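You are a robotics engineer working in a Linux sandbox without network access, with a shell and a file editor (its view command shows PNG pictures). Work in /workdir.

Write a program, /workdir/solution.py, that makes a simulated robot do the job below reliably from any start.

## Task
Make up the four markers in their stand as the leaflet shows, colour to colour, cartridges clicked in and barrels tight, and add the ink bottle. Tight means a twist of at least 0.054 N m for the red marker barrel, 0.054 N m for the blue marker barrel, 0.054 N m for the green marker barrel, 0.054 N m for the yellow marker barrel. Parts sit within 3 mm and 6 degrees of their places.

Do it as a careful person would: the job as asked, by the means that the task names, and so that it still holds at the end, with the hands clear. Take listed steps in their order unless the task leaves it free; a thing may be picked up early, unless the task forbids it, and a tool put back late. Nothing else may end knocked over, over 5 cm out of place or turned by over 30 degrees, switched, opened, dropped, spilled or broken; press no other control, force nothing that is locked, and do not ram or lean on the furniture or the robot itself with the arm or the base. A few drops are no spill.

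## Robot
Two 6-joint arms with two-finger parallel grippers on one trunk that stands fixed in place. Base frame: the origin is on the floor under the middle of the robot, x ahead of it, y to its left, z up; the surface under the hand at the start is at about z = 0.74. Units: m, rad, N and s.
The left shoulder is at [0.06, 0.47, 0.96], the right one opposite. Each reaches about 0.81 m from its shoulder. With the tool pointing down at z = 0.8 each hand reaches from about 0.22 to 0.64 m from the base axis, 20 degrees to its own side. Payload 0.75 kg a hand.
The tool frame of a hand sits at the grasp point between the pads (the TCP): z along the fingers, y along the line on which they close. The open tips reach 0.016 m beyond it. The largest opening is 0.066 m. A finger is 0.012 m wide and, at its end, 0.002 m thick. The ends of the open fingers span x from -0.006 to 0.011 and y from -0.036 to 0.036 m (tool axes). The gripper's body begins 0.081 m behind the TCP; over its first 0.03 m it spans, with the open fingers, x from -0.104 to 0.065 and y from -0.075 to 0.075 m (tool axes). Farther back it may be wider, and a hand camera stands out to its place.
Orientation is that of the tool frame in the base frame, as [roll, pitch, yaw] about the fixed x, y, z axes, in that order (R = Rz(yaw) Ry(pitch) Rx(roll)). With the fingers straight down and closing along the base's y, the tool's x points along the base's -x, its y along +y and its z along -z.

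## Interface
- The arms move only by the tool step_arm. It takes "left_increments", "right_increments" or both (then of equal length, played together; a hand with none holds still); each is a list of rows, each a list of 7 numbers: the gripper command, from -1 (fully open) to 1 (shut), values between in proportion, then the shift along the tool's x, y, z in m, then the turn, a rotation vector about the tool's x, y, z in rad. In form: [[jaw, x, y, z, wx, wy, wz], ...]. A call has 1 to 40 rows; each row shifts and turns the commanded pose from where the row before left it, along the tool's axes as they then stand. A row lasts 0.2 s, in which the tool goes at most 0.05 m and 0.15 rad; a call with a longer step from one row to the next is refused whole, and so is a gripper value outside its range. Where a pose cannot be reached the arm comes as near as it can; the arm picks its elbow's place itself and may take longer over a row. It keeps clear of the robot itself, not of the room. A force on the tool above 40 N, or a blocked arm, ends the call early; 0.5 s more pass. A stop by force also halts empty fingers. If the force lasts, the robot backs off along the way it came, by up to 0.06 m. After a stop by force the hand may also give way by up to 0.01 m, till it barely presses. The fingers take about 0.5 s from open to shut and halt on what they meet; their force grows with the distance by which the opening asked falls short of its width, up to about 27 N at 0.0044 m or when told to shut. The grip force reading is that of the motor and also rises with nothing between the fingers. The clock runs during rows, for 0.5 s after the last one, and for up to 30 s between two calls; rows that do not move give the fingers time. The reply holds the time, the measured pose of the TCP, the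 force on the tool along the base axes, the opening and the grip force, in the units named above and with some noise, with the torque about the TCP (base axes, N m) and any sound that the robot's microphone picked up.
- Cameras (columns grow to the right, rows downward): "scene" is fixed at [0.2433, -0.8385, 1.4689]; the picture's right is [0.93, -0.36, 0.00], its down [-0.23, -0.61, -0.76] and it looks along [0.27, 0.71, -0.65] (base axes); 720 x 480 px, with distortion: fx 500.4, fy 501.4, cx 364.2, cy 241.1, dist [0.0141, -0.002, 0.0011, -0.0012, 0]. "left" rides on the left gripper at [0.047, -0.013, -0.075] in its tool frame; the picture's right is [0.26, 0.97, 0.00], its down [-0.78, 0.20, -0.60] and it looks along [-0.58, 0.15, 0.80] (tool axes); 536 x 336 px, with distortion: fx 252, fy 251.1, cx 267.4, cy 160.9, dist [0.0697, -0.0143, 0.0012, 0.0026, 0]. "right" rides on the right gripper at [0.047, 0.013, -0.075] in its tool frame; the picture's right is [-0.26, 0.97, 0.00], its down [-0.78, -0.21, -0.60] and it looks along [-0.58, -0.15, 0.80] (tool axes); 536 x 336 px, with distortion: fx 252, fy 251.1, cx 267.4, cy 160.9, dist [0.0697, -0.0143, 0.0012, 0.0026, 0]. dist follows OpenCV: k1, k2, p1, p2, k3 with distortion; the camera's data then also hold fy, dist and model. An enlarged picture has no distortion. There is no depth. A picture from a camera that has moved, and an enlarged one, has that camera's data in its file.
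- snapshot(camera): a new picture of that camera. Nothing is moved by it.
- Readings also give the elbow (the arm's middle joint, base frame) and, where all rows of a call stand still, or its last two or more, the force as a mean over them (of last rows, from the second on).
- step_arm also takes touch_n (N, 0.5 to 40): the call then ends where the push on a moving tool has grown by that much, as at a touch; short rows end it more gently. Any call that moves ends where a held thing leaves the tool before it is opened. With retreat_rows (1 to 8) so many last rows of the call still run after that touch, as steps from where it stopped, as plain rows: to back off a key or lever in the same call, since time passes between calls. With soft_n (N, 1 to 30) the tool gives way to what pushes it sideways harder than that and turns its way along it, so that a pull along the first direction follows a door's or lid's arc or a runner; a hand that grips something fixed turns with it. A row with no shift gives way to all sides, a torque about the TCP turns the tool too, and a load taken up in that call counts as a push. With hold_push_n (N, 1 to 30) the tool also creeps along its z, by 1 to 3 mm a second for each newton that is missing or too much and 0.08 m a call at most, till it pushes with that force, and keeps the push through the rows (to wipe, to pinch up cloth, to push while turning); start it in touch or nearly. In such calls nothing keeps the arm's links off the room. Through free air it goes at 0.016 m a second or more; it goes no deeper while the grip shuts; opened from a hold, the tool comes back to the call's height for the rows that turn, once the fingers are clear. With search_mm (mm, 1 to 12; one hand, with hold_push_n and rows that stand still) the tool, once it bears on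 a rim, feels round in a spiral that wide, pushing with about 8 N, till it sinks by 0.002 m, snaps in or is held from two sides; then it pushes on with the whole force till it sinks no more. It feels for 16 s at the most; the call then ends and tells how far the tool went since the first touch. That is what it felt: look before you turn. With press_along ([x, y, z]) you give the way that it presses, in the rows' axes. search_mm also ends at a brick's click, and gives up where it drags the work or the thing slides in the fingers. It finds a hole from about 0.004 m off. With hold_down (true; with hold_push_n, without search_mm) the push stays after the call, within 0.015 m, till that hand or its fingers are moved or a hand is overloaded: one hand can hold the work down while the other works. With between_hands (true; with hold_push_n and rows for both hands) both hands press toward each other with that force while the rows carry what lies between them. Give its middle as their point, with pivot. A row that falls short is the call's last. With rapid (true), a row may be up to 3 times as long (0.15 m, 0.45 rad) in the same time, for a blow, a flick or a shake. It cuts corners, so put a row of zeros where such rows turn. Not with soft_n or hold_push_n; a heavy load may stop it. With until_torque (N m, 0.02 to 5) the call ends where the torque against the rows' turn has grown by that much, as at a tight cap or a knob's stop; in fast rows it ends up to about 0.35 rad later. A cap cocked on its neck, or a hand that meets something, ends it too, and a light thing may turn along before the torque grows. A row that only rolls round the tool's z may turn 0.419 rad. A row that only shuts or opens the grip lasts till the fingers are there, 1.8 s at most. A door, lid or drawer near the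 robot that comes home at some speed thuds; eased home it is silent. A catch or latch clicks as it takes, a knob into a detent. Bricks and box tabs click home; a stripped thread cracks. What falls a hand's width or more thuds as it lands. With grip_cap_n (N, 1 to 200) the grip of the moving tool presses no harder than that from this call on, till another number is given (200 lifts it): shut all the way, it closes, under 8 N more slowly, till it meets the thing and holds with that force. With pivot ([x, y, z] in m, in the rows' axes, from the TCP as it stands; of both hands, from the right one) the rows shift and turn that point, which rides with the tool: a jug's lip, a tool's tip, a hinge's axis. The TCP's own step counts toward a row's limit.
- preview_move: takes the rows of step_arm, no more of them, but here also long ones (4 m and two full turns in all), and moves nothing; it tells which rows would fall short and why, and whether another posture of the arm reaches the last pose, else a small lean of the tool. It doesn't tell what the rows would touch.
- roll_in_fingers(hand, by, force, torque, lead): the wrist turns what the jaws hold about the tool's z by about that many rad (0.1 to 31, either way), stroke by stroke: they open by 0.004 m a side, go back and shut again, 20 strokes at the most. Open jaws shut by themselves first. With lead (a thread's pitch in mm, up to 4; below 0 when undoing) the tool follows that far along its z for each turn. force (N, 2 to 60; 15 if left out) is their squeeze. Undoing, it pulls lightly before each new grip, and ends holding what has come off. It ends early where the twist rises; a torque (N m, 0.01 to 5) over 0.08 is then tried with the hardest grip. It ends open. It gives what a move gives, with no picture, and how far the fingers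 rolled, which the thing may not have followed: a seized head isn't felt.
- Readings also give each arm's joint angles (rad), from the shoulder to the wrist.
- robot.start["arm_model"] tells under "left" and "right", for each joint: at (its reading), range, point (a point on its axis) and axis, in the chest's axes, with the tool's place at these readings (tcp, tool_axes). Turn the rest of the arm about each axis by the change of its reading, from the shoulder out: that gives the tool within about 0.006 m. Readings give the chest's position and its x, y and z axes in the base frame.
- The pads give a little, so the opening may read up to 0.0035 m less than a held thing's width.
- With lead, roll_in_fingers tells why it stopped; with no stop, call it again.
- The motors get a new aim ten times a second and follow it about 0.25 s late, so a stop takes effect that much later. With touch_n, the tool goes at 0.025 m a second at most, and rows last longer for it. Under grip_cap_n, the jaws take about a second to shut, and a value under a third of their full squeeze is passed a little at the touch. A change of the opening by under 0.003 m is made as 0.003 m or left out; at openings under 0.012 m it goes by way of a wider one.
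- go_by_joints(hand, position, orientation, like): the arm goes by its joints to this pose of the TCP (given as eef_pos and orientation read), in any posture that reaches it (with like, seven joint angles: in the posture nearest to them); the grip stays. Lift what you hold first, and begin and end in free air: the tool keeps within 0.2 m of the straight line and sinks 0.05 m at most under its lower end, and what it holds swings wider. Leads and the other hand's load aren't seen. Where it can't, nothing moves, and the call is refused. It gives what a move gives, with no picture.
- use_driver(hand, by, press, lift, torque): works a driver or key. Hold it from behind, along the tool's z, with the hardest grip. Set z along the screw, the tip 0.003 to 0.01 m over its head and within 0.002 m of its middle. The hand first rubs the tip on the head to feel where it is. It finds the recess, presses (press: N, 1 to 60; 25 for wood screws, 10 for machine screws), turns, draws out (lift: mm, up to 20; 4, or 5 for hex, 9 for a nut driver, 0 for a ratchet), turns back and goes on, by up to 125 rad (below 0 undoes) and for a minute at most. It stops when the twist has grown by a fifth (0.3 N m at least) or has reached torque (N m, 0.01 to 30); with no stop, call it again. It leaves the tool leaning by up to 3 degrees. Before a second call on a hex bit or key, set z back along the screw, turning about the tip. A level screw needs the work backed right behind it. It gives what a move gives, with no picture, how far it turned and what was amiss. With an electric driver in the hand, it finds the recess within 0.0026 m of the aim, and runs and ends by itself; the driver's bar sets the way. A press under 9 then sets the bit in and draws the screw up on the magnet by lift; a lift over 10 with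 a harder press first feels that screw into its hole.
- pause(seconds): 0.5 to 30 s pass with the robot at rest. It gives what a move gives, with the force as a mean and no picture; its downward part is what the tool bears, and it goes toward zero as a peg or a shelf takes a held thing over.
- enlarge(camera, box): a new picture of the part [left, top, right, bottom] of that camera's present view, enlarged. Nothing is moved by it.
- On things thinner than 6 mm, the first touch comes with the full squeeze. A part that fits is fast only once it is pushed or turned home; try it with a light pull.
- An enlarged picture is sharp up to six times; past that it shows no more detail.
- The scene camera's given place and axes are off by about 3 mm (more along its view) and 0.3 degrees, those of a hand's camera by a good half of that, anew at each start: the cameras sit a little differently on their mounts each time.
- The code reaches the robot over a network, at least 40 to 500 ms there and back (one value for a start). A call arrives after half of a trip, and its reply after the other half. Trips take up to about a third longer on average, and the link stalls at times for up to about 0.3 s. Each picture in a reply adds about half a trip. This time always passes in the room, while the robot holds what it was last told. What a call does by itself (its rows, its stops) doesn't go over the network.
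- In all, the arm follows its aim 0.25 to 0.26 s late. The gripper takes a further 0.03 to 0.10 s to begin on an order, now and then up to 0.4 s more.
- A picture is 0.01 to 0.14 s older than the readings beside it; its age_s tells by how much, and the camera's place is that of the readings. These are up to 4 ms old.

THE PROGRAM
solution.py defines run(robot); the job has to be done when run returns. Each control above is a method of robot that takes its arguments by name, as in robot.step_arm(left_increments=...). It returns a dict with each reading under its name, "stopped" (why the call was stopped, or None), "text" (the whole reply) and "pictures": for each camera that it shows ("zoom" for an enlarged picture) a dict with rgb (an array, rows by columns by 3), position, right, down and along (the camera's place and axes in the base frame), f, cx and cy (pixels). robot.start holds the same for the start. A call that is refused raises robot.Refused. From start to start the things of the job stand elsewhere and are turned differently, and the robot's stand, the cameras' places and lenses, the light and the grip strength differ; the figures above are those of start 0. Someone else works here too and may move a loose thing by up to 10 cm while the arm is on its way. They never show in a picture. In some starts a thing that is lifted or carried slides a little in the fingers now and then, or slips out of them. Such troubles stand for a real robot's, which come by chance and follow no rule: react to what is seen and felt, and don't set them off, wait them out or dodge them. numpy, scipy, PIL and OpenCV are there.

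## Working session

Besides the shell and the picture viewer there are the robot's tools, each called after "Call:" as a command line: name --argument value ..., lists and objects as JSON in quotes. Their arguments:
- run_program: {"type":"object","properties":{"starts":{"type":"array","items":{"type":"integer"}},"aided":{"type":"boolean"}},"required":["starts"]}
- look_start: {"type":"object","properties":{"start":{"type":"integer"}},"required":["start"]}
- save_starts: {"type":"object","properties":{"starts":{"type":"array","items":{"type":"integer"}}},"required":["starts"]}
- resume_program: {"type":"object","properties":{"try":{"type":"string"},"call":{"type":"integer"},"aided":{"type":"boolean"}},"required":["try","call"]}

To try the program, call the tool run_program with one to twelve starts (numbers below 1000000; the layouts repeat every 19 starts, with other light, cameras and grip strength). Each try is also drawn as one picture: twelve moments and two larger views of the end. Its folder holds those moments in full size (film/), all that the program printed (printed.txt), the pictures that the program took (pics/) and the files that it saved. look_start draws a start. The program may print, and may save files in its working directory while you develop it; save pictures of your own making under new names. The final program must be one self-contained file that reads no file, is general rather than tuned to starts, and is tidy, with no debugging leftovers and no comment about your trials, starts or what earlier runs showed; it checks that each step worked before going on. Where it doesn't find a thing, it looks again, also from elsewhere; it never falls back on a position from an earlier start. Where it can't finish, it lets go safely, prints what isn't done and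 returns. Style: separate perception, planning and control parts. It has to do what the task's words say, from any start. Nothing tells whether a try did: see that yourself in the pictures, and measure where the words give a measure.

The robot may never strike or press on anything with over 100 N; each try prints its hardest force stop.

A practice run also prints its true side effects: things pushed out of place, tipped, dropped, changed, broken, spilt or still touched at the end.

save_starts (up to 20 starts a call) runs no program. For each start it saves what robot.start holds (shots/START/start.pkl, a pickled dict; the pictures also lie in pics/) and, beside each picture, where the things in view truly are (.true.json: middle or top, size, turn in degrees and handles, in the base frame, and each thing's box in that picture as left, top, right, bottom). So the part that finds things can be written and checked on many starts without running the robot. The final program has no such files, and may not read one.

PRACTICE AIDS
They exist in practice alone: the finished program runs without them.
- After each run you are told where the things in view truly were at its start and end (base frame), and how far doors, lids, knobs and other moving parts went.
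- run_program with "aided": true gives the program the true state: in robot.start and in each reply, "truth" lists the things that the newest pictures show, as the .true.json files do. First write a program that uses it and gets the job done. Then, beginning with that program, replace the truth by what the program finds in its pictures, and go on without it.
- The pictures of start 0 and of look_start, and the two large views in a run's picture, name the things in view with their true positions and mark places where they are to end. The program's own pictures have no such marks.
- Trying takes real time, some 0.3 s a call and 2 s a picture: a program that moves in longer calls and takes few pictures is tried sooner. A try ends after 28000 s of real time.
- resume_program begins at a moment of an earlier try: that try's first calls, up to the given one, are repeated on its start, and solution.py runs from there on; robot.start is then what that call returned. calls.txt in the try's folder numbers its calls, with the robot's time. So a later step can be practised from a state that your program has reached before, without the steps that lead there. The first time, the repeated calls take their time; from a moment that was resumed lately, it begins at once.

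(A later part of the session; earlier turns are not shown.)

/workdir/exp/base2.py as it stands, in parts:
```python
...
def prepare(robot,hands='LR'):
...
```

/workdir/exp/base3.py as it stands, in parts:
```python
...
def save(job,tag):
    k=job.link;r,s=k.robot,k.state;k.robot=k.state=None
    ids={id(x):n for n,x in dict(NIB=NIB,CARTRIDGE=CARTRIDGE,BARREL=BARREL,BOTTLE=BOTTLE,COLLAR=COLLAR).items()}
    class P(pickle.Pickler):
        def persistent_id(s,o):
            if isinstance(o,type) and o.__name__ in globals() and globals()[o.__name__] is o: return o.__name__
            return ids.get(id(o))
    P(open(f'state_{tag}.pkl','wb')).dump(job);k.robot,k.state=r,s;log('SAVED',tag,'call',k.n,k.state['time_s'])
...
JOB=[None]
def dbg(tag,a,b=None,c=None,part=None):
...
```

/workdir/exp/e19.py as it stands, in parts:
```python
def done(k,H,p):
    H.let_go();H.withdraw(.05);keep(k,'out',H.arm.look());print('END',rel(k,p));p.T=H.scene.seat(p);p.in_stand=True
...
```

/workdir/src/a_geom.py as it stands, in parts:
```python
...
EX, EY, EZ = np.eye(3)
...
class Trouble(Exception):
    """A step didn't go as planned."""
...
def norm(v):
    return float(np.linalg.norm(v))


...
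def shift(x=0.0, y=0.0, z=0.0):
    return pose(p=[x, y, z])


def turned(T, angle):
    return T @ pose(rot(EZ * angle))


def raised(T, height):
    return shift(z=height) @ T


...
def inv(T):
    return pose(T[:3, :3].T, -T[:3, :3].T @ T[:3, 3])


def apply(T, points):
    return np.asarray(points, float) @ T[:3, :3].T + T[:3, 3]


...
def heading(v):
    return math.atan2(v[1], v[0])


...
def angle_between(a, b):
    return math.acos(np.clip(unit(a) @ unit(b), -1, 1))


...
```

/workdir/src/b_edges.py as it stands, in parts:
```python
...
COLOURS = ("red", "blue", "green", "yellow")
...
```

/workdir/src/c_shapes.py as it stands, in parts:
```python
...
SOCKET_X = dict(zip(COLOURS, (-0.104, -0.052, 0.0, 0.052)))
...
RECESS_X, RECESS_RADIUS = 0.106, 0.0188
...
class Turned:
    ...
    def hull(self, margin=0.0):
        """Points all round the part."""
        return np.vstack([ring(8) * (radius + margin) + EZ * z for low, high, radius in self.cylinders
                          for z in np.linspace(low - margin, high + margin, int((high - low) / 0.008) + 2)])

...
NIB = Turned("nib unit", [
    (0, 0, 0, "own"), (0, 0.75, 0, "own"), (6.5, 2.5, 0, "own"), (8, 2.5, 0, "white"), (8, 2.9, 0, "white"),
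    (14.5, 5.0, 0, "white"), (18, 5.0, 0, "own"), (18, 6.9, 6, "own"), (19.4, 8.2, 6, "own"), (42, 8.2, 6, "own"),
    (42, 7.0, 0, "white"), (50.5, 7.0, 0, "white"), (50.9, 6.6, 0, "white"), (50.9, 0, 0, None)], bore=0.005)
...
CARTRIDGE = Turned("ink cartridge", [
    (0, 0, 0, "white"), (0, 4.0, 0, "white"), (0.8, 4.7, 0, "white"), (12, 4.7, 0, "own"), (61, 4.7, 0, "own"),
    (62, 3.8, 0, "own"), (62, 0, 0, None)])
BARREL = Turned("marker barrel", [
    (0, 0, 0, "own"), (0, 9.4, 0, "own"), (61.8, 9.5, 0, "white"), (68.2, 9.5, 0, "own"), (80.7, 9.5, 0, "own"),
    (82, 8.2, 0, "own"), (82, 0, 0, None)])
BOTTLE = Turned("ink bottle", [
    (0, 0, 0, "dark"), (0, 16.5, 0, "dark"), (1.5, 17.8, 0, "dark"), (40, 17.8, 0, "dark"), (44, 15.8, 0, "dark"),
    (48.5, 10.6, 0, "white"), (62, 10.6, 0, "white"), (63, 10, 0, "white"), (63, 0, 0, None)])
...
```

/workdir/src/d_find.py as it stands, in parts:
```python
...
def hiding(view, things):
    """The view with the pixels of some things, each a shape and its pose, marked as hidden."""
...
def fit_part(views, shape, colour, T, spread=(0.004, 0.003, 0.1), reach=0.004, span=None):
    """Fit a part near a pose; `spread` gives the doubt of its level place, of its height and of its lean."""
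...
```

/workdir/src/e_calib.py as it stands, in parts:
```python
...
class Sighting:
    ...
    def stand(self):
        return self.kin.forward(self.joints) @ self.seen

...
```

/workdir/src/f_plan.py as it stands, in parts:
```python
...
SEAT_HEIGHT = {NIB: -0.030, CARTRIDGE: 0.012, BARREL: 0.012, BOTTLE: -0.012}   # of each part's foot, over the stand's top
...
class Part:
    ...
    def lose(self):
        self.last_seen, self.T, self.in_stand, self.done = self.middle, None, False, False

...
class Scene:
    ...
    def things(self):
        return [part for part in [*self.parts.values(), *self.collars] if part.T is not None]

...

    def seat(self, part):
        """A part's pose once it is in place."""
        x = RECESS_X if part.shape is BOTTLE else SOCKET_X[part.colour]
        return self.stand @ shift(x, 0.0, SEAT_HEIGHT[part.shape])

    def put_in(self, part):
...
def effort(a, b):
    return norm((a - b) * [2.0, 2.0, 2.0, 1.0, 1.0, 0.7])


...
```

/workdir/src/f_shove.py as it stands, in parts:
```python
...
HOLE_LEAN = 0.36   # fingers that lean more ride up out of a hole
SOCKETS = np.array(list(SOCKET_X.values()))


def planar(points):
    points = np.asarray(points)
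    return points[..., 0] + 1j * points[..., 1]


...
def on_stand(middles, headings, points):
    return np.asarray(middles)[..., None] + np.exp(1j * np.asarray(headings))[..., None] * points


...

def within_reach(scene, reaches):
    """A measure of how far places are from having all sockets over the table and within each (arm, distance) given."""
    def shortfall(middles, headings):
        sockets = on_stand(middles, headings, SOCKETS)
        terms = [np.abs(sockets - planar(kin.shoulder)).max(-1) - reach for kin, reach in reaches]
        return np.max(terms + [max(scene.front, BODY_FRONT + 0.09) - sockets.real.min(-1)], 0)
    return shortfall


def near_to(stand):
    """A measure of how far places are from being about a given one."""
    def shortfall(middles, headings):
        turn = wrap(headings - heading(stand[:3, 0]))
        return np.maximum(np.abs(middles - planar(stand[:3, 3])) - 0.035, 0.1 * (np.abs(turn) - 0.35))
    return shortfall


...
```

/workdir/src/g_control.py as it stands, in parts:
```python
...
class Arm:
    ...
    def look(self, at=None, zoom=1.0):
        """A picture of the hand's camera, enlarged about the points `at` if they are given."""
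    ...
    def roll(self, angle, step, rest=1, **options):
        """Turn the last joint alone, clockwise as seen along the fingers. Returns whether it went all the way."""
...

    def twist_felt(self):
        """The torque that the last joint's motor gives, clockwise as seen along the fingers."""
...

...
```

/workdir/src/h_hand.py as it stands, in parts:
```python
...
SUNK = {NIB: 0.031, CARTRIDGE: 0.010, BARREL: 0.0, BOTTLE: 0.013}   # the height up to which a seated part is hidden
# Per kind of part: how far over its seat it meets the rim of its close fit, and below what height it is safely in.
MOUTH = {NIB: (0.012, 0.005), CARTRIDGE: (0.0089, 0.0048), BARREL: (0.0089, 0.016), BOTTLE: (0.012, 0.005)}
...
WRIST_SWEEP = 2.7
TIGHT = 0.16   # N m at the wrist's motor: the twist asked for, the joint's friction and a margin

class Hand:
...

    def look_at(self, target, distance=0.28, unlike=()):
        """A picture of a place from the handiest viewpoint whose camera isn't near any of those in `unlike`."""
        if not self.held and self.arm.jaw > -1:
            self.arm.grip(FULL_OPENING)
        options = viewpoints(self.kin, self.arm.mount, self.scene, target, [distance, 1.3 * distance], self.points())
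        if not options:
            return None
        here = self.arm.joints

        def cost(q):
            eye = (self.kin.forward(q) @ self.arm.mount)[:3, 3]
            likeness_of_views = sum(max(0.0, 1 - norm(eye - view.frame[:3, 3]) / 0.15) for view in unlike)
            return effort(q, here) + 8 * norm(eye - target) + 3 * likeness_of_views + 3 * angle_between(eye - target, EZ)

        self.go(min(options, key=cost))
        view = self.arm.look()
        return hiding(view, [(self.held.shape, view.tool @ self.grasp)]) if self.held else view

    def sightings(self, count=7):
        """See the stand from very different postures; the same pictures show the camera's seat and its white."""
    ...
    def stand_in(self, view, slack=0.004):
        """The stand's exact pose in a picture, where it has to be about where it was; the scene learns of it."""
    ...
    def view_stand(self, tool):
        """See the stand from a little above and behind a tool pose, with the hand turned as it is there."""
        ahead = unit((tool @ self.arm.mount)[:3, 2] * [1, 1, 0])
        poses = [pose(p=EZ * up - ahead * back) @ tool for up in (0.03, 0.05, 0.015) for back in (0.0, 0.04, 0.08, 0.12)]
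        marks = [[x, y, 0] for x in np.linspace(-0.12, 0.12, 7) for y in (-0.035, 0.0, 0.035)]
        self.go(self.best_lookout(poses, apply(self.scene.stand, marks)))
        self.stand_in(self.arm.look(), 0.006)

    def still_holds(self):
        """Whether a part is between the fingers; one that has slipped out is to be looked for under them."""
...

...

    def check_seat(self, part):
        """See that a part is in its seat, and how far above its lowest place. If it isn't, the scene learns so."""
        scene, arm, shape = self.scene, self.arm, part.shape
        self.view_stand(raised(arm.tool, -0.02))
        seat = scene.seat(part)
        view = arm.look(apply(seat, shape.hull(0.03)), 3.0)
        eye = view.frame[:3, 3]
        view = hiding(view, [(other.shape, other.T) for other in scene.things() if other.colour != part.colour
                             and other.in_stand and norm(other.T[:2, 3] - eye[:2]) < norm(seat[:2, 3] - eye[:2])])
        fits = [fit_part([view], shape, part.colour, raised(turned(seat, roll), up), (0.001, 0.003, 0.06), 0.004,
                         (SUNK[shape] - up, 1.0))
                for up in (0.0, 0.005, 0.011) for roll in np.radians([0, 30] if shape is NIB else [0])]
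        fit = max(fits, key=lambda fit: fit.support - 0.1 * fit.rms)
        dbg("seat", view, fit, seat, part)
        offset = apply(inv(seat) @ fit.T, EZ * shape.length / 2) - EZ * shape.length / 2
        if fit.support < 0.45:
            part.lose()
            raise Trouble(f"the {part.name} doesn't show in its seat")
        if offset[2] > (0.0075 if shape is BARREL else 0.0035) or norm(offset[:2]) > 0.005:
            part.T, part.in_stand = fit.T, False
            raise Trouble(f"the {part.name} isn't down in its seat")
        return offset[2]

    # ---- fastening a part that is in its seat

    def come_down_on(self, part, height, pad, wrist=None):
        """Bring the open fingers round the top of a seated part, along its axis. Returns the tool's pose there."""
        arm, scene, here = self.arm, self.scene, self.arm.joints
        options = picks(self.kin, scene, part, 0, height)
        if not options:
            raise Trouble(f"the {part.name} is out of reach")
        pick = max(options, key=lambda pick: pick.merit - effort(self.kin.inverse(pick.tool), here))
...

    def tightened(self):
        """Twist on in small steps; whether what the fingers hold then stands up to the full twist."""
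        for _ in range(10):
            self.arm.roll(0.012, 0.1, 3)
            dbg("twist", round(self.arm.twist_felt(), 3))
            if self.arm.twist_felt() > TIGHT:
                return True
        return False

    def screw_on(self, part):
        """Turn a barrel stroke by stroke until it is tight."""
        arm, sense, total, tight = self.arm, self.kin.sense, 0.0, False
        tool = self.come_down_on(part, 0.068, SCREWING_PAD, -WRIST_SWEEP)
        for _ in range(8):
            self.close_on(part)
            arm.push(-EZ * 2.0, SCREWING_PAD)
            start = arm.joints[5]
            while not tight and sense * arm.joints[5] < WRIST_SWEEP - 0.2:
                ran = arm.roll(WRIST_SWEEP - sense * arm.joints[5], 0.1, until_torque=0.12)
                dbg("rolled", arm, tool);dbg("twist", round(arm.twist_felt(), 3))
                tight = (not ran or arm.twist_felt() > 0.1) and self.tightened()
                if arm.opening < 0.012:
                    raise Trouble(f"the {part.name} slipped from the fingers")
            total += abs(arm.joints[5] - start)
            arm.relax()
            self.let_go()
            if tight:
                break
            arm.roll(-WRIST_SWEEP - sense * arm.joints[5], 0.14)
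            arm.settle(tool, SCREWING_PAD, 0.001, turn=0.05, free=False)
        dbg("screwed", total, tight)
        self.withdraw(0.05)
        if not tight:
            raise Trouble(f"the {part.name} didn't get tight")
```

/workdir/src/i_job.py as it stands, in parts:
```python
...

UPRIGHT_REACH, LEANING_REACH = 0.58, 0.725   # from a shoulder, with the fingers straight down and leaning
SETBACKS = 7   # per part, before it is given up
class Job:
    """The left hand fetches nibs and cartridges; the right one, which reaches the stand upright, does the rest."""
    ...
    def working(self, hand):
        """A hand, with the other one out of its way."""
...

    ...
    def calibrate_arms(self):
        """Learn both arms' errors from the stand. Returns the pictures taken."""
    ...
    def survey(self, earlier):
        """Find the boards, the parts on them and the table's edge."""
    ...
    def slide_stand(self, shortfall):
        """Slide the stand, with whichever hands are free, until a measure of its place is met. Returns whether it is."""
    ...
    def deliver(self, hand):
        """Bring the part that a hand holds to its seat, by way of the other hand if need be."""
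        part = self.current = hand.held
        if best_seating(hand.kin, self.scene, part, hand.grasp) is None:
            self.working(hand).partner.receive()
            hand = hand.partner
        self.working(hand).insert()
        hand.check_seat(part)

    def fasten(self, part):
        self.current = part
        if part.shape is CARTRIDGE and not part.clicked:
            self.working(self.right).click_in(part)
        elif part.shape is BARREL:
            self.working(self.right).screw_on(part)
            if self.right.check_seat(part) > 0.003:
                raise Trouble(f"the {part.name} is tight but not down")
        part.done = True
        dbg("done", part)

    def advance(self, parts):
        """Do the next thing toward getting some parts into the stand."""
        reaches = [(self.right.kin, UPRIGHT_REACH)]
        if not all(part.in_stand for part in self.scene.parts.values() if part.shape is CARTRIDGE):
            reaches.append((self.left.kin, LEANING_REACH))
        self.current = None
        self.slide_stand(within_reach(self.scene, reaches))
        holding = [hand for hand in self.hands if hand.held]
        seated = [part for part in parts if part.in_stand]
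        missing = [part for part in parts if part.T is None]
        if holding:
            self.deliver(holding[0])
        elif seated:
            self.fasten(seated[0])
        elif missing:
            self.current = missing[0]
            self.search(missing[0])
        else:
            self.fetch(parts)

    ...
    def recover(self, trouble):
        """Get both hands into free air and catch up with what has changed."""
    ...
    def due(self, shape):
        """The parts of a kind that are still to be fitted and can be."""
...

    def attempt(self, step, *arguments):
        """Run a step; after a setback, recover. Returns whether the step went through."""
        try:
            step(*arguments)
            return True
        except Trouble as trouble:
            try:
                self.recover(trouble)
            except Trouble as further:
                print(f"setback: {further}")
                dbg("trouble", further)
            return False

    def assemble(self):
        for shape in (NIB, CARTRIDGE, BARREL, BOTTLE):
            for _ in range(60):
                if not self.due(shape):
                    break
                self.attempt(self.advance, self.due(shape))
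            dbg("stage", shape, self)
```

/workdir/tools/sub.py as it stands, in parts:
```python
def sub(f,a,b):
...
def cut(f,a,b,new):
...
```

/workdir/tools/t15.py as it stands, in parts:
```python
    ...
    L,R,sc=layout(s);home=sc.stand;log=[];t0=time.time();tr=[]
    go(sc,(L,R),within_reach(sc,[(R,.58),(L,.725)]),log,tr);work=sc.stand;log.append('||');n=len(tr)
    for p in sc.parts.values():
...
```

```bash
cd /workdir && cat > /tmp/e2.py <<'E'
exec(open('/workdir/tools/sub.py').read())
H='src/h_hand.py';J='src/i_job.py'
sub(H,'''TIGHT = 0.16   # N m at the wrist's motor: the twist asked for, the joint's friction and a margin''',
'''TIGHT, TIGHT_ENOUGH = 0.22, 0.17   # N m at the wrist's motor, which also has up to 0.11 N m of friction to overcome''')
cut(H,'    def check_seat(self, part):','    # ---- fastening a part','''    def fit_seated(self, part):
        """A part's pose at its seat, by an enlarged picture from where the hand is."""
        scene, shape, seat = self.scene, part.shape, self.scene.seat(part)
        view = self.arm.look(apply(seat, shape.hull(0.03)), 3.0)
        eye = view.frame[:3, 3]
        view = hiding(view, [(other.shape, other.T) for other in scene.things() if other.colour != part.colour
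                             and other.in_stand and norm(other.T[:2, 3] - eye[:2]) < norm(seat[:2, 3] - eye[:2])])
        fits = [fit_part([view], shape, part.colour, raised(turned(seat, roll), up), (0.001, 0.003, 0.06), 0.004,
                         (SUNK[shape] - up, 1.0))
                for up in (0.0, 0.005, 0.011) for roll in np.radians([0, 30] if shape is NIB else [0])]
        fit = max(fits, key=lambda fit: fit.support - 0.1 * fit.rms)
        dbg("seat", view, fit, seat, part)
        return fit

    def check_seat(self, part, highest, at_hand=True):
        """See, from more places if need be, that a part is in its seat and no higher than may be.

        If it isn't, the scene learns so.
        """
        scene, middle, views, seen = self.scene, EZ * part.shape.length / 2, [], None
        for attempt in range(3 if at_hand else 4):
            if at_hand and attempt == 0:
                views.append(self.view_stand(raised(self.arm.tool, -0.02)))
            else:
                view = self.look_at(apply(scene.stand, [scene.socket(part) / 2, 0.0, 0.03]), 0.24, views, 0.9)
                if view is None:
                    break
                self.stand_in(view, 0.006)
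                views.append(view)
            fit = self.fit_seated(part)
            if fit.support > 0.45 and fit.count >= 15:
                seen, offset = fit.T, apply(inv(scene.seat(part)) @ fit.T, middle) - middle
                if offset[2] < highest and norm(offset[:2]) < 0.005:
                    return
        if seen is None:
            part.lose()
            raise Trouble(f"the {part.name} doesn't show in its seat")
        part.done = False
        if offset[2] > RESTS_BELOW[part.shape] or norm(offset[:2]) > 0.005:
            part.T, part.in_stand = seen, False
        raise Trouble(f"the {part.name} isn't down in its seat")

''')
sub(H,'''# Per kind of part: how far over its seat it meets''','''RESTS_BELOW = {NIB: 0.0035, CARTRIDGE: 0.0035, BARREL: 0.0075, BOTTLE: 0.0035}   # over its seat, before it is fastened
# Per kind of part: how far over its seat it meets''')
sub(H,'''        self.stand_in(self.arm.look(), 0.006)
''','''        view = self.arm.look()
        self.stand_in(view, 0.006)
        return view
''')
sub(H,'''    def look_at(self, target, distance=0.28, unlike=()):
        """A picture of a place from the handiest viewpoint whose camera isn't near any of those in `unlike`."""''',
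'''    def look_at(self, target, distance=0.28, unlike=(), slant=0.0):
        """A picture of a place from the handiest viewpoint at about a slant that isn't near any in `unlike`."""''')
sub(H,'''            return effort(q, here) + 8 * norm(eye - target) + 3 * likeness_of_views + 3 * angle_between(eye - target, EZ)''',
'''            off_slant = abs(angle_between(eye - target, EZ) - slant)
            return effort(q, here) + 8 * norm(eye - target) + 3 * likeness_of_views + 3 * off_slant''')
cut(H,'    def tightened(self):','    def screw_on(','''    def tightened(self):
        """Twist on in small steps; whether what the fingers hold stands up to the full twist, or to all they can give."""
        felt = [0.0]
        for _ in range(14):
            self.arm.roll(0.012, 0.1, 3)
            felt.append(self.arm.twist_felt())
            dbg("twist", round(felt[-1], 3))
            if np.mean(felt[-2:]) > TIGHT:
                return True
        return np.mean(felt[-6:]) > TIGHT_ENOUGH

''')
sub('src/f_plan.py','''    def seat(self, part):
        """A part's pose once it is in place."""
        x = RECESS_X if part.shape is BOTTLE else SOCKET_X[part.colour]
        return self.stand @ shift(x, 0.0, SEAT_HEIGHT[part.shape])
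''','''    @staticmethod
    def socket(part):
        """Where along the stand a part belongs."""
        return RECESS_X if part.shape is BOTTLE else SOCKET_X[part.colour]

    def seat(self, part):
        """A part's pose once it is in place."""
        return self.stand @ shift(self.socket(part), 0.0, SEAT_HEIGHT[part.shape])
''')
sub('src/f_shove.py','''def within_reach(scene, reaches):
    """A measure of how far places are from having all sockets over the table and within each (arm, distance) given."""
    def shortfall(middles, headings):
        sockets = on_stand(middles, headings, SOCKETS)''','''def within_reach(scene, parts, reaches):
    """A measure of how far places are from having some parts' seats over the table and within each (arm, distance)."""
    def shortfall(middles, headings):
        sockets = on_stand(middles, headings, np.array([scene.socket(part) for part in parts]))''')
sub('src/f_shove.py','''SOCKETS = np.array(list(SOCKET_X.values()))
''','')
sub(J,'''        hand.check_seat(part)
''','''        hand.check_seat(part, RESTS_BELOW[part.shape])
''')
sub(J,'''            if self.right.check_seat(part) > 0.003:
                raise Trouble(f"the {part.name} is tight but not down")
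''','''            self.right.check_seat(part, 0.003)
''')
cut(J,'    def advance(self, parts):','        holding = [','''    def workable(self, shape):
        """A measure of how far places of the stand are from letting the arms fit a kind of part and what follows it."""
        scene, right = self.scene, self.right.kin
        if shape is BOTTLE:
            return within_reach(scene, [scene.parts[BOTTLE, None]], [(right, BOTTLE_REACH)])
        reaches = [(right, UPRIGHT_REACH)] + ([] if shape is BARREL else [(self.left.kin, LEANING_REACH)])
        return within_reach(scene, [scene.parts[BARREL, colour] for colour in COLOURS], reaches)

    def advance(self, parts):
        """Do the next thing toward getting some parts of one kind into the stand."""
        self.slide_stand(self.workable(parts[0].shape))
''')
sub(J,'''UPRIGHT_REACH, LEANING_REACH = 0.58, 0.725   # from a shoulder, with the fingers straight down and leaning''',
'''UPRIGHT_REACH, BOTTLE_REACH, LEANING_REACH = 0.58, 0.68, 0.725   # from a shoulder, as the fingers lean more and more''')
sub(J,'''        """Run a step; after a setback, recover. Returns whether the step went through."""
        try:''','''        """Run a step; after a setback, recover. Returns whether the step went through."""
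        self.current = None
        try:''')
cut(J,'    def assemble(self):',None,'''    def prepare(self):
        self.survey(self.calibrate_arms())

    def fit_all(self, shape):
        for _ in range(60):
            if not self.due(shape):
                break
            self.attempt(self.advance, self.due(shape))

    def return_stand(self):
        for _ in range(2):
            if self.attempt(self.slide_stand, near_to(self.home)):
                break

    def review(self, part):
        self.current = part
        self.working(self.right).check_seat(part, 0.003, at_hand=False)

    def assemble(self):
        """Fit the parts in the leaflet's order, put the stand back, and make good what a last look finds amiss."""
        for _ in range(2):
            for shape in (NIB, CARTRIDGE, BARREL):
                self.fit_all(shape)
            if self.workable(BOTTLE)(planar(self.home[:3, 3]), heading(self.home[:3, 0])) < -0.02:
                self.return_stand()   # the empty recess gives the fingers a hold
            self.fit_all(BOTTLE)
            self.return_stand()
            shown = [part for part in self.scene.parts.values() if part.done and part.shape in (BARREL, BOTTLE)]
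            if all([self.attempt(self.review, part) for part in shown]):
                break

    def finish(self):
        """Lay down whatever is still held, get the hands clear and tell what isn't done."""
        for hand in self.hands * 2:
            if hand.still_holds():
                self.attempt(self.lay_down, hand)
        for hand in self.hands:
            self.attempt(hand.park)
        left_over = [part.name for part in self.scene.parts.values() if not part.done]
        print("not fitted: " + ", ".join(left_over) if left_over else "all parts are fitted")
        if self.home is not None and near_to(self.home)(planar(self.scene.stand[:3, 3]), heading(self.scene.stand[:3, 0])) > 0.01:
            print("the stand isn't back in its place")


def run(robot):
    job = Job(robot)
    if any(job.attempt(job.prepare) for _ in range(3)):
        job.assemble()
    job.finish()
''')
E
python3 /tmp/e2.py && cat > exp/g1.py <<'E'
def run(robot):
    job=JOB[0]=Job(robot)
    if any(job.attempt(job.prepare) for _ in range(3)):
        save(job,'survey');job.assemble()
    job.finish()
    print('cpu',round(time.process_time()))
E
sed -i 's/within_reach(sc,\[(R/within_reach(sc,[sc.parts[BARREL,c] for c in COLOURS],[(R/' tools/t15.py
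tools/b.sh exp/base3.py exp/g1.py; python3 tools/lint.py; cat src/d_find.py | sed -n 1,262p
```

```text
undefined set()
unused ['true_pose', 'said', 'restore', 'persistent_id', 'persistent_load']
twice {'run', 'Link'}


# ======================================================================
# Perception: finding the things in pictures
# ======================================================================

TABLE_Z = 0.740
STAND_TOP = TABLE_Z + STAND_HEIGHT
BOARD_TOP = TABLE_Z + BOARD_HEIGHT
LOOSE = np.array([0.05, 0.05, 0.05, 0.3, 0.3, 0.3])


def material_map(view, material):
    if material not in view.maps:
        view.maps[material] = likeness(cv2.GaussianBlur(view.rgb, (0, 0), 0.7), material, view.white) * (1 - view.hidden)
    return view.maps[material]


def patches(view, material, least=5):
    """Pixel lists of the connected patches of a material, the largest first."""
    mask = material_map(view, material) > 0.5
    count, labels, stats, _ = cv2.connectedComponentsWithStats(mask.astype(np.uint8))
    order = [k for k in np.argsort(-stats[:, cv2.CC_STAT_AREA]) if k and stats[k, cv2.CC_STAT_AREA] >= least]
    return [np.argwhere(labels == k)[:, ::-1].astype(float) for k in order[:12]]


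def surface_score(view, points, material):
    """Mean likeness of the picture to a material at some points; those out of sight count as unlike."""
    pixels = view.pixels(points)
    return float(np.mean(view.sample(pixels, material_map(view, material)) * view.inside(pixels)))


def find_stand(view, filled=()):
    """The stand's best fit in a picture, found by its row of coloured labels, or None."""
    eye = view.frame[:3, 3]
    spots = {colour: [view.on_plane(patch.mean(0), STAND_TOP) for patch in patches(view, colour)] for colour in COLOURS}
    wood = np.array([[x, y, 0] for x in np.linspace(-0.13, 0.13, 6) for y in (-0.012, 0.03)])
    guesses = []
    for first, second in itertools.combinations(COLOURS, 2):
        for a, b in itertools.product(spots[first], spots[second]):
            scale = (SOCKET_X[second] - SOCKET_X[first]) / (norm(b - a) + 1e-9)
            if 0.75 < scale < 1.35:
                T = pose(rot(EZ * heading(b - a)), eye + (a - eye) * scale) @ shift(-SOCKET_X[first], -LABEL_Y)
                score = sum(surface_score(view, apply(T, [[x, LABEL_Y, 0]]), colour) for colour, x in SOCKET_X.items())
                guesses.append((score * surface_score(view, apply(T, wood), "wood"), T))
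    guesses.sort(key=lambda guess: -guess[0])
    fits = [fit_outline([view], lambda e: stand_outline(e, filled), T, LOOSE, (12, 8, 5, 3, 2))
            for score, T in guesses[:3] if score > 0.5]
    fits = [fit for fit in fits if fit.support > 0.5 and fit.count > 80 and fit.T[2, 2] > 0.95]
    return max(fits, key=lambda fit: fit.support * fit.count, default=None)


def hiding(view, things):
    """The view with the pixels of some things, each a shape and its pose, marked as hidden."""
    view = copy.copy(view)
    view.hidden, view.maps = view.hidden.copy(), {}
    for shape, T in things:
        points = apply(inv(view.frame) @ T, shape.hull(0.0007))
        if points[:, 2].min() > 0.01:
            pixels = np.clip(view.project(points), -4000, 4000)
            cv2.fillConvexPoly(view.hidden, cv2.convexHull(np.round(pixels).astype(np.int32)), 1.0)
    return view


def lying(centre, azimuth, shape):
    """Pose of a part that lies with its middle at `centre` and its top end toward an azimuth."""
    up = flat(azimuth)
    return pose(np.column_stack([np.cross(EZ, up), EZ, up]), centre - up * shape.length / 2)


def slide_outline(view, outline, T, reach, normal=EZ):
    """Slide a posed outline over the picture to where its materials lie inside it and not outside.

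    Returns the score (up to 1) and the pose, moved in the plane of the given normal.
    """
    points, tangents, inward, materials, weights, _ = outline.arrays()
    if not len(points):
        return 0.0, T
    points, origin = apply(T, points), T[:3, 3]
    pixels = view.pixels(points)
    along = unit(view.pixels(points + 1e-4 * tangents @ T[:3, :3].T) - pixels)
    normals = np.column_stack([-along[:, 1], along[:, 0]])
    normals *= np.sign(np.sum(normals * (view.pixels(points + 1e-4 * inward @ T[:3, :3].T) - pixels), 1))[:, None]
    per_metre = view.focal[0] / norm(origin - view.frame[:3, 3])
    steps = np.arange(-reach, reach + 1e-6, 0.0015) * per_metre
    slides = np.stack(np.meshgrid(steps, steps), -1).reshape(-1, 1, 2)
    weights = weights * np.where(materials == "white", 0.3, 1.0) * (materials != "crease")
    score = np.zeros(len(slides))
    for material in set(materials) - {"shade", "crease"}:
        rows, image = materials == material, material_map(view, material)
        for sign in (1, -1):
            probes = slides + pixels[rows] + sign * max(0.0014 * per_metre, 1.8) * normals[rows]
            score += sign * (view.sample(probes, image) * view.inside(probes)) @ weights[rows]
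    best = np.argmax(score)
    middle = points.mean(0)
    move = view.on_plane(view.pixels(middle) + slides[best, 0], middle @ normal, normal) - middle
    return score[best] / (np.sum(weights) + 1e-9), pose(p=move) @ T


def resting_poses(shape, view, pixel, floors):
    """The ways a part may stand or lie on the given floors so that its coloured middle shows at a pixel."""
    middle = 0.6 * shape.length if shape in (NIB, CARTRIDGE) else 0.45 * shape.length
    for floor in floors:
        yield pose(p=view.on_plane(pixel, floor + middle) - EZ * middle)
        if shape is not COLLAR:
            centre = view.on_plane(pixel, floor + shape.radius)
            for azimuth in np.arange(24) * math.pi / 12:
                yield lying(centre - flat(azimuth) * (middle - shape.length / 2), azimuth, shape)


def seen_span(shape, T):
    """The heights of a loose part that show: a standing cartridge has its foot in a collar."""
    return (COLLAR.length + 0.002 if shape is CARTRIDGE and T[2, 2] > 0.8 else -1.0), 1.0


def fit_part(views, shape, colour, T, spread=(0.004, 0.003, 0.1), reach=0.004, span=None):
    """Fit a part near a pose; `spread` gives the doubt of its level place, of its height and of its lean."""
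    span = seen_span(shape, T) if span is None else span
    pixels = reach * max(view.focal[0] / norm(view.frame[:3, 3] - T[:3, 3]) for view in views)
    shifts = np.sqrt(np.square(T[:3, :3]).T @ np.square([spread[0], spread[0], spread[1]]))
    return fit_outline(views, lambda eye: shape.outline(eye, colour, span), T, [*shifts, *[spread[2]] * 3],
                       np.maximum(np.array([1.0, 0.5, 0.25, 0.0]) * pixels, [4, 3, 3, 2]))


def merit_of(fit, usual):
    """How convincing a fit is, if about a `usual` number of its outline's points should show."""
    return fit.support * min(1.0, fit.tried / max(usual, 1)) - 0.2 * fit.rms


def refit_part(view, shape, colour, T, spread, reach=0.004, span=None, jolt=0.003):
    """Fit a part near a pose; as long as that isn't convincing, try again from a little to every side."""
    best = fit_part([view], shape, colour, T, spread, reach, span)
    usual = best.tried
    for _ in range(3):
        if merit_of(best, usual) > 0.83:
            break
        start = best.T if best.support > 0.4 else T
        fits = [fit_part([view], shape, colour, start @ pose(p=jolt * way), spread, reach, span)
                for way in np.vstack([np.eye(3), -np.eye(3), 2 * EZ, -2 * EZ])]
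        other = max(fits, key=lambda fit: merit_of(fit, usual))
        if merit_of(other, usual) < merit_of(best, usual) + 0.025:
            break
        best = other
    return best


def find_parts(view, shape, colour, floors, allowed):
    """Fits of all parts of one kind and colour in a picture, the best first.

    `floors(point)` gives the heights that a part seen there may rest on, `allowed(point)` whether it may be there.
    """
    material = {BOTTLE: "dark", COLLAR: "pale wood"}.get(shape, colour)
    eye, fits = view.frame[:3, 3], []
    for patch in patches(view, material):
        pixel = patch.mean(0)
        place = view.on_plane(pixel, BOARD_TOP + shape.radius)
        area = len(patch) * (norm(place - eye) / view.focal[0]) ** 2 / (2 * shape.radius * shape.length)
        if not 0.08 < area < 5:
            continue
        guesses = sorted((slide_outline(view, shape.outline(apply(inv(T), eye), colour, seen_span(shape, T)), T, 0.015)
                          for T in resting_poses(shape, view, pixel, floors(place)) if allowed(T[:3, 3])),
                         key=lambda guess: -guess[0])
        for score, T in guesses[:3]:
            if score > max(0.3, 0.75 * guesses[0][0]):
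                fit = fit_part([view], shape, colour, T, (0.01, 0.004, 0.12))
                fit.score = score * fit.support
                if fit.support > 0.45 and fit.count > 15:
                    fits.append(fit)
    distinct = []
    for fit in sorted(fits, key=lambda fit: -fit.score):
        middle = EZ * shape.length / 2
        if all(norm(apply(fit.T, middle) - apply(other.T, middle)) > 0.015 for other in distinct):
            distinct.append(fit)
    return distinct


def agreed_parts(views, shape, colour, floors, allowed):
    """Fits of one kind of part from several pictures, scored by how well all the pictures bear each of them out."""
    fits = sorted((fit for view in views for fit in find_parts(view, shape, colour, floors, allowed)),
                  key=lambda fit: -fit.score)[:6]
    for fit in fits:
        checks = [fit_part([view], shape, colour, fit.T, (0.002, 0.001, 0.03), 0.003) for view in views]
        seen = [check.support for check in checks if check.tried > 0.6 * fit.tried]
        fit.score *= np.mean(seen + [0.5])
    return sorted(fits, key=lambda fit: -fit.score)


def find_collars(view, on_board):
    """Poses of the wooden collars that stand on the boards."""
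    fits = find_parts(view, COLLAR, None, lambda point: [BOARD_TOP], on_board)
    return [pose(p=fit.T[:3, 3]) for fit in fits if fit.score > 0.3]


def find_held(view, shape, colour, grasp):
    """The best fit of a part that the fingers should hold in a given grasp, though it may have slid or rolled."""
    eye, expected = view.frame[:3, 3], view.tool @ grasp
    fits = [refit_part(view, shape, colour, expected, (0.002, 0.002, 0.04), 0.003, (-1, 1))]
    usual = fits[0].tried
    if merit_of(fits[0], usual) < 0.68:
        guesses = []
        for lean in (0.0, -0.12, 0.12, -0.25, 0.25, -0.4, 0.4):
            T = view.tool @ pose(p=PAD) @ pose(rot(EY * lean)) @ pose(p=-PAD) @ grasp
            normal = unit(np.cross(T[:3, 2], view.tool[:3, 1]))
            normal = normal * np.sign(normal @ (eye - T[:3, 3]))
            for along in (-0.006, 0.0, 0.006):
                moved = T @ shift(z=along)
                guesses.append((slide_outline(view, shape.outline(apply(inv(moved), eye), colour), moved, 0.009, normal),
                                0.1 * abs(lean)))
        guesses.sort(key=lambda guess: guess[1] - guess[0][0])
        rolls = np.radians([0, 15, 30, -15] if shape is NIB else [0])
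        others = [fit_part([view], shape, colour, turned(T, roll), (0.003, 0.003, 0.1), 0.003, (-1, 1))
                  for T in [expected] + [guess[0][1] for guess in guesses[:5]] for roll in rolls]
        others.sort(key=lambda fit: -merit_of(fit, usual))
        fits += [refit_part(view, shape, colour, fit.T, (0.003, 0.003, 0.1), 0.003, (-1, 1)) for fit in others[:2]]
    for fit in fits:
        between = abs(apply(inv(view.tool) @ fit.T, EZ * shape.length / 2)[1])
        beside = norm(apply(inv(fit.T) @ view.tool, PAD)[:2])
        slid = max(norm(apply(fit.T, end) - apply(expected, end)) for end in (0 * EZ, shape.length * EZ))
        fit.score = merit_of(fit, usual) - 50 * (max(0.0, between - 0.002) + max(0.0, beside - 0.006)) - 4 * slid
    best = max(fits, key=lambda fit: fit.score)
    roll = heading((inv(expected) @ best.T)[:3, 0])
    best.T = turned(best.T, (wrap(roll, math.pi / 3) if shape is NIB else 0.0) - roll)
    return best


def find_board(views, side):
    """The best fit of the parts board on one side (1 for left), or None."""
    points = np.vstack([np.zeros((0, 3))] + [view.on_plane(patch[::7], BOARD_TOP) for view in views
                                             for patch in patches(view, "mat", 400)])
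    points = points[(np.abs(points[:, 0] - 0.46) < 0.3) & (np.abs(points[:, 1] - side * 0.35) < 0.45)]
    if len(points) < 100:
        return None
    cells = np.zeros((90, 120), np.float32)
    corner = np.array([0.01, side * 0.35 - 0.6, BOARD_TOP])
    cells[tuple(((points - corner)[:, :2] / 0.01).astype(int).T)] = 1
    guesses = []
    for yaw in np.radians(np.arange(-40, 41, 5)):
        grid = np.abs((np.stack(np.mgrid[-22:23, -22:23], -1) * 0.01) @ rot(EZ * yaw)[:2, :2])
        score = cv2.filter2D(cells, -1, np.all(grid < BOARD_HALF, -1).astype(np.float32), borderType=cv2.BORDER_CONSTANT)
        middle = np.argwhere(score > score.max() - 0.5).mean(0)
        guesses.append((score.max(), pose(rot(EZ * yaw), corner + np.append(middle + 0.5, 0) * 0.01)))
    fits = [fit_outline(views, board_outline, T, [0.03, 0.03, 0.003, 0.01, 0.01, 0.15], (20, 10, 5, 3))
            for _, T in sorted(guesses, key=lambda guess: -guess[0])[:3]]
    best = max(fits, key=lambda fit: fit.count)
    return best if best.support > 0.35 else None


def find_front(views):
    """Where along x the table begins, or None: the line with bright, grey table behind it and something darker before it."""
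    xs, ys = np.arange(0.10, 0.42, 0.004), np.arange(-0.4, 0.25, 0.01)
    grid = np.stack([*np.meshgrid(xs, ys, indexing="ij"), np.full((len(xs), len(ys)), TABLE_Z)], -1)
    edge, seen = np.zeros(len(xs) - 4), np.zeros(len(xs) - 4)
    for view in views:
        pixels = view.pixels(grid)
        shown = view.inside(pixels) & (view.sample(pixels, view.hidden) < 0.5) & (apply(inv(view.frame), grid)[..., 2] > 0.05)
        rgb = view.sample(pixels)
        light, table = rgb.mean(-1), likeness(rgb, "white", view.white) > 0.8
        shown = shown[4:] & shown[:-4]
        edge += np.sum(shown & table[4:] & (light[4:] > 1.25 * light[:-4]), 1)
        seen += shown.sum(1)
    share = np.convolve(edge / (seen + 20), np.ones(3) / 3, "same")
    return xs[np.argmax(share) + 2] if share.max() > 0.3 else None
```

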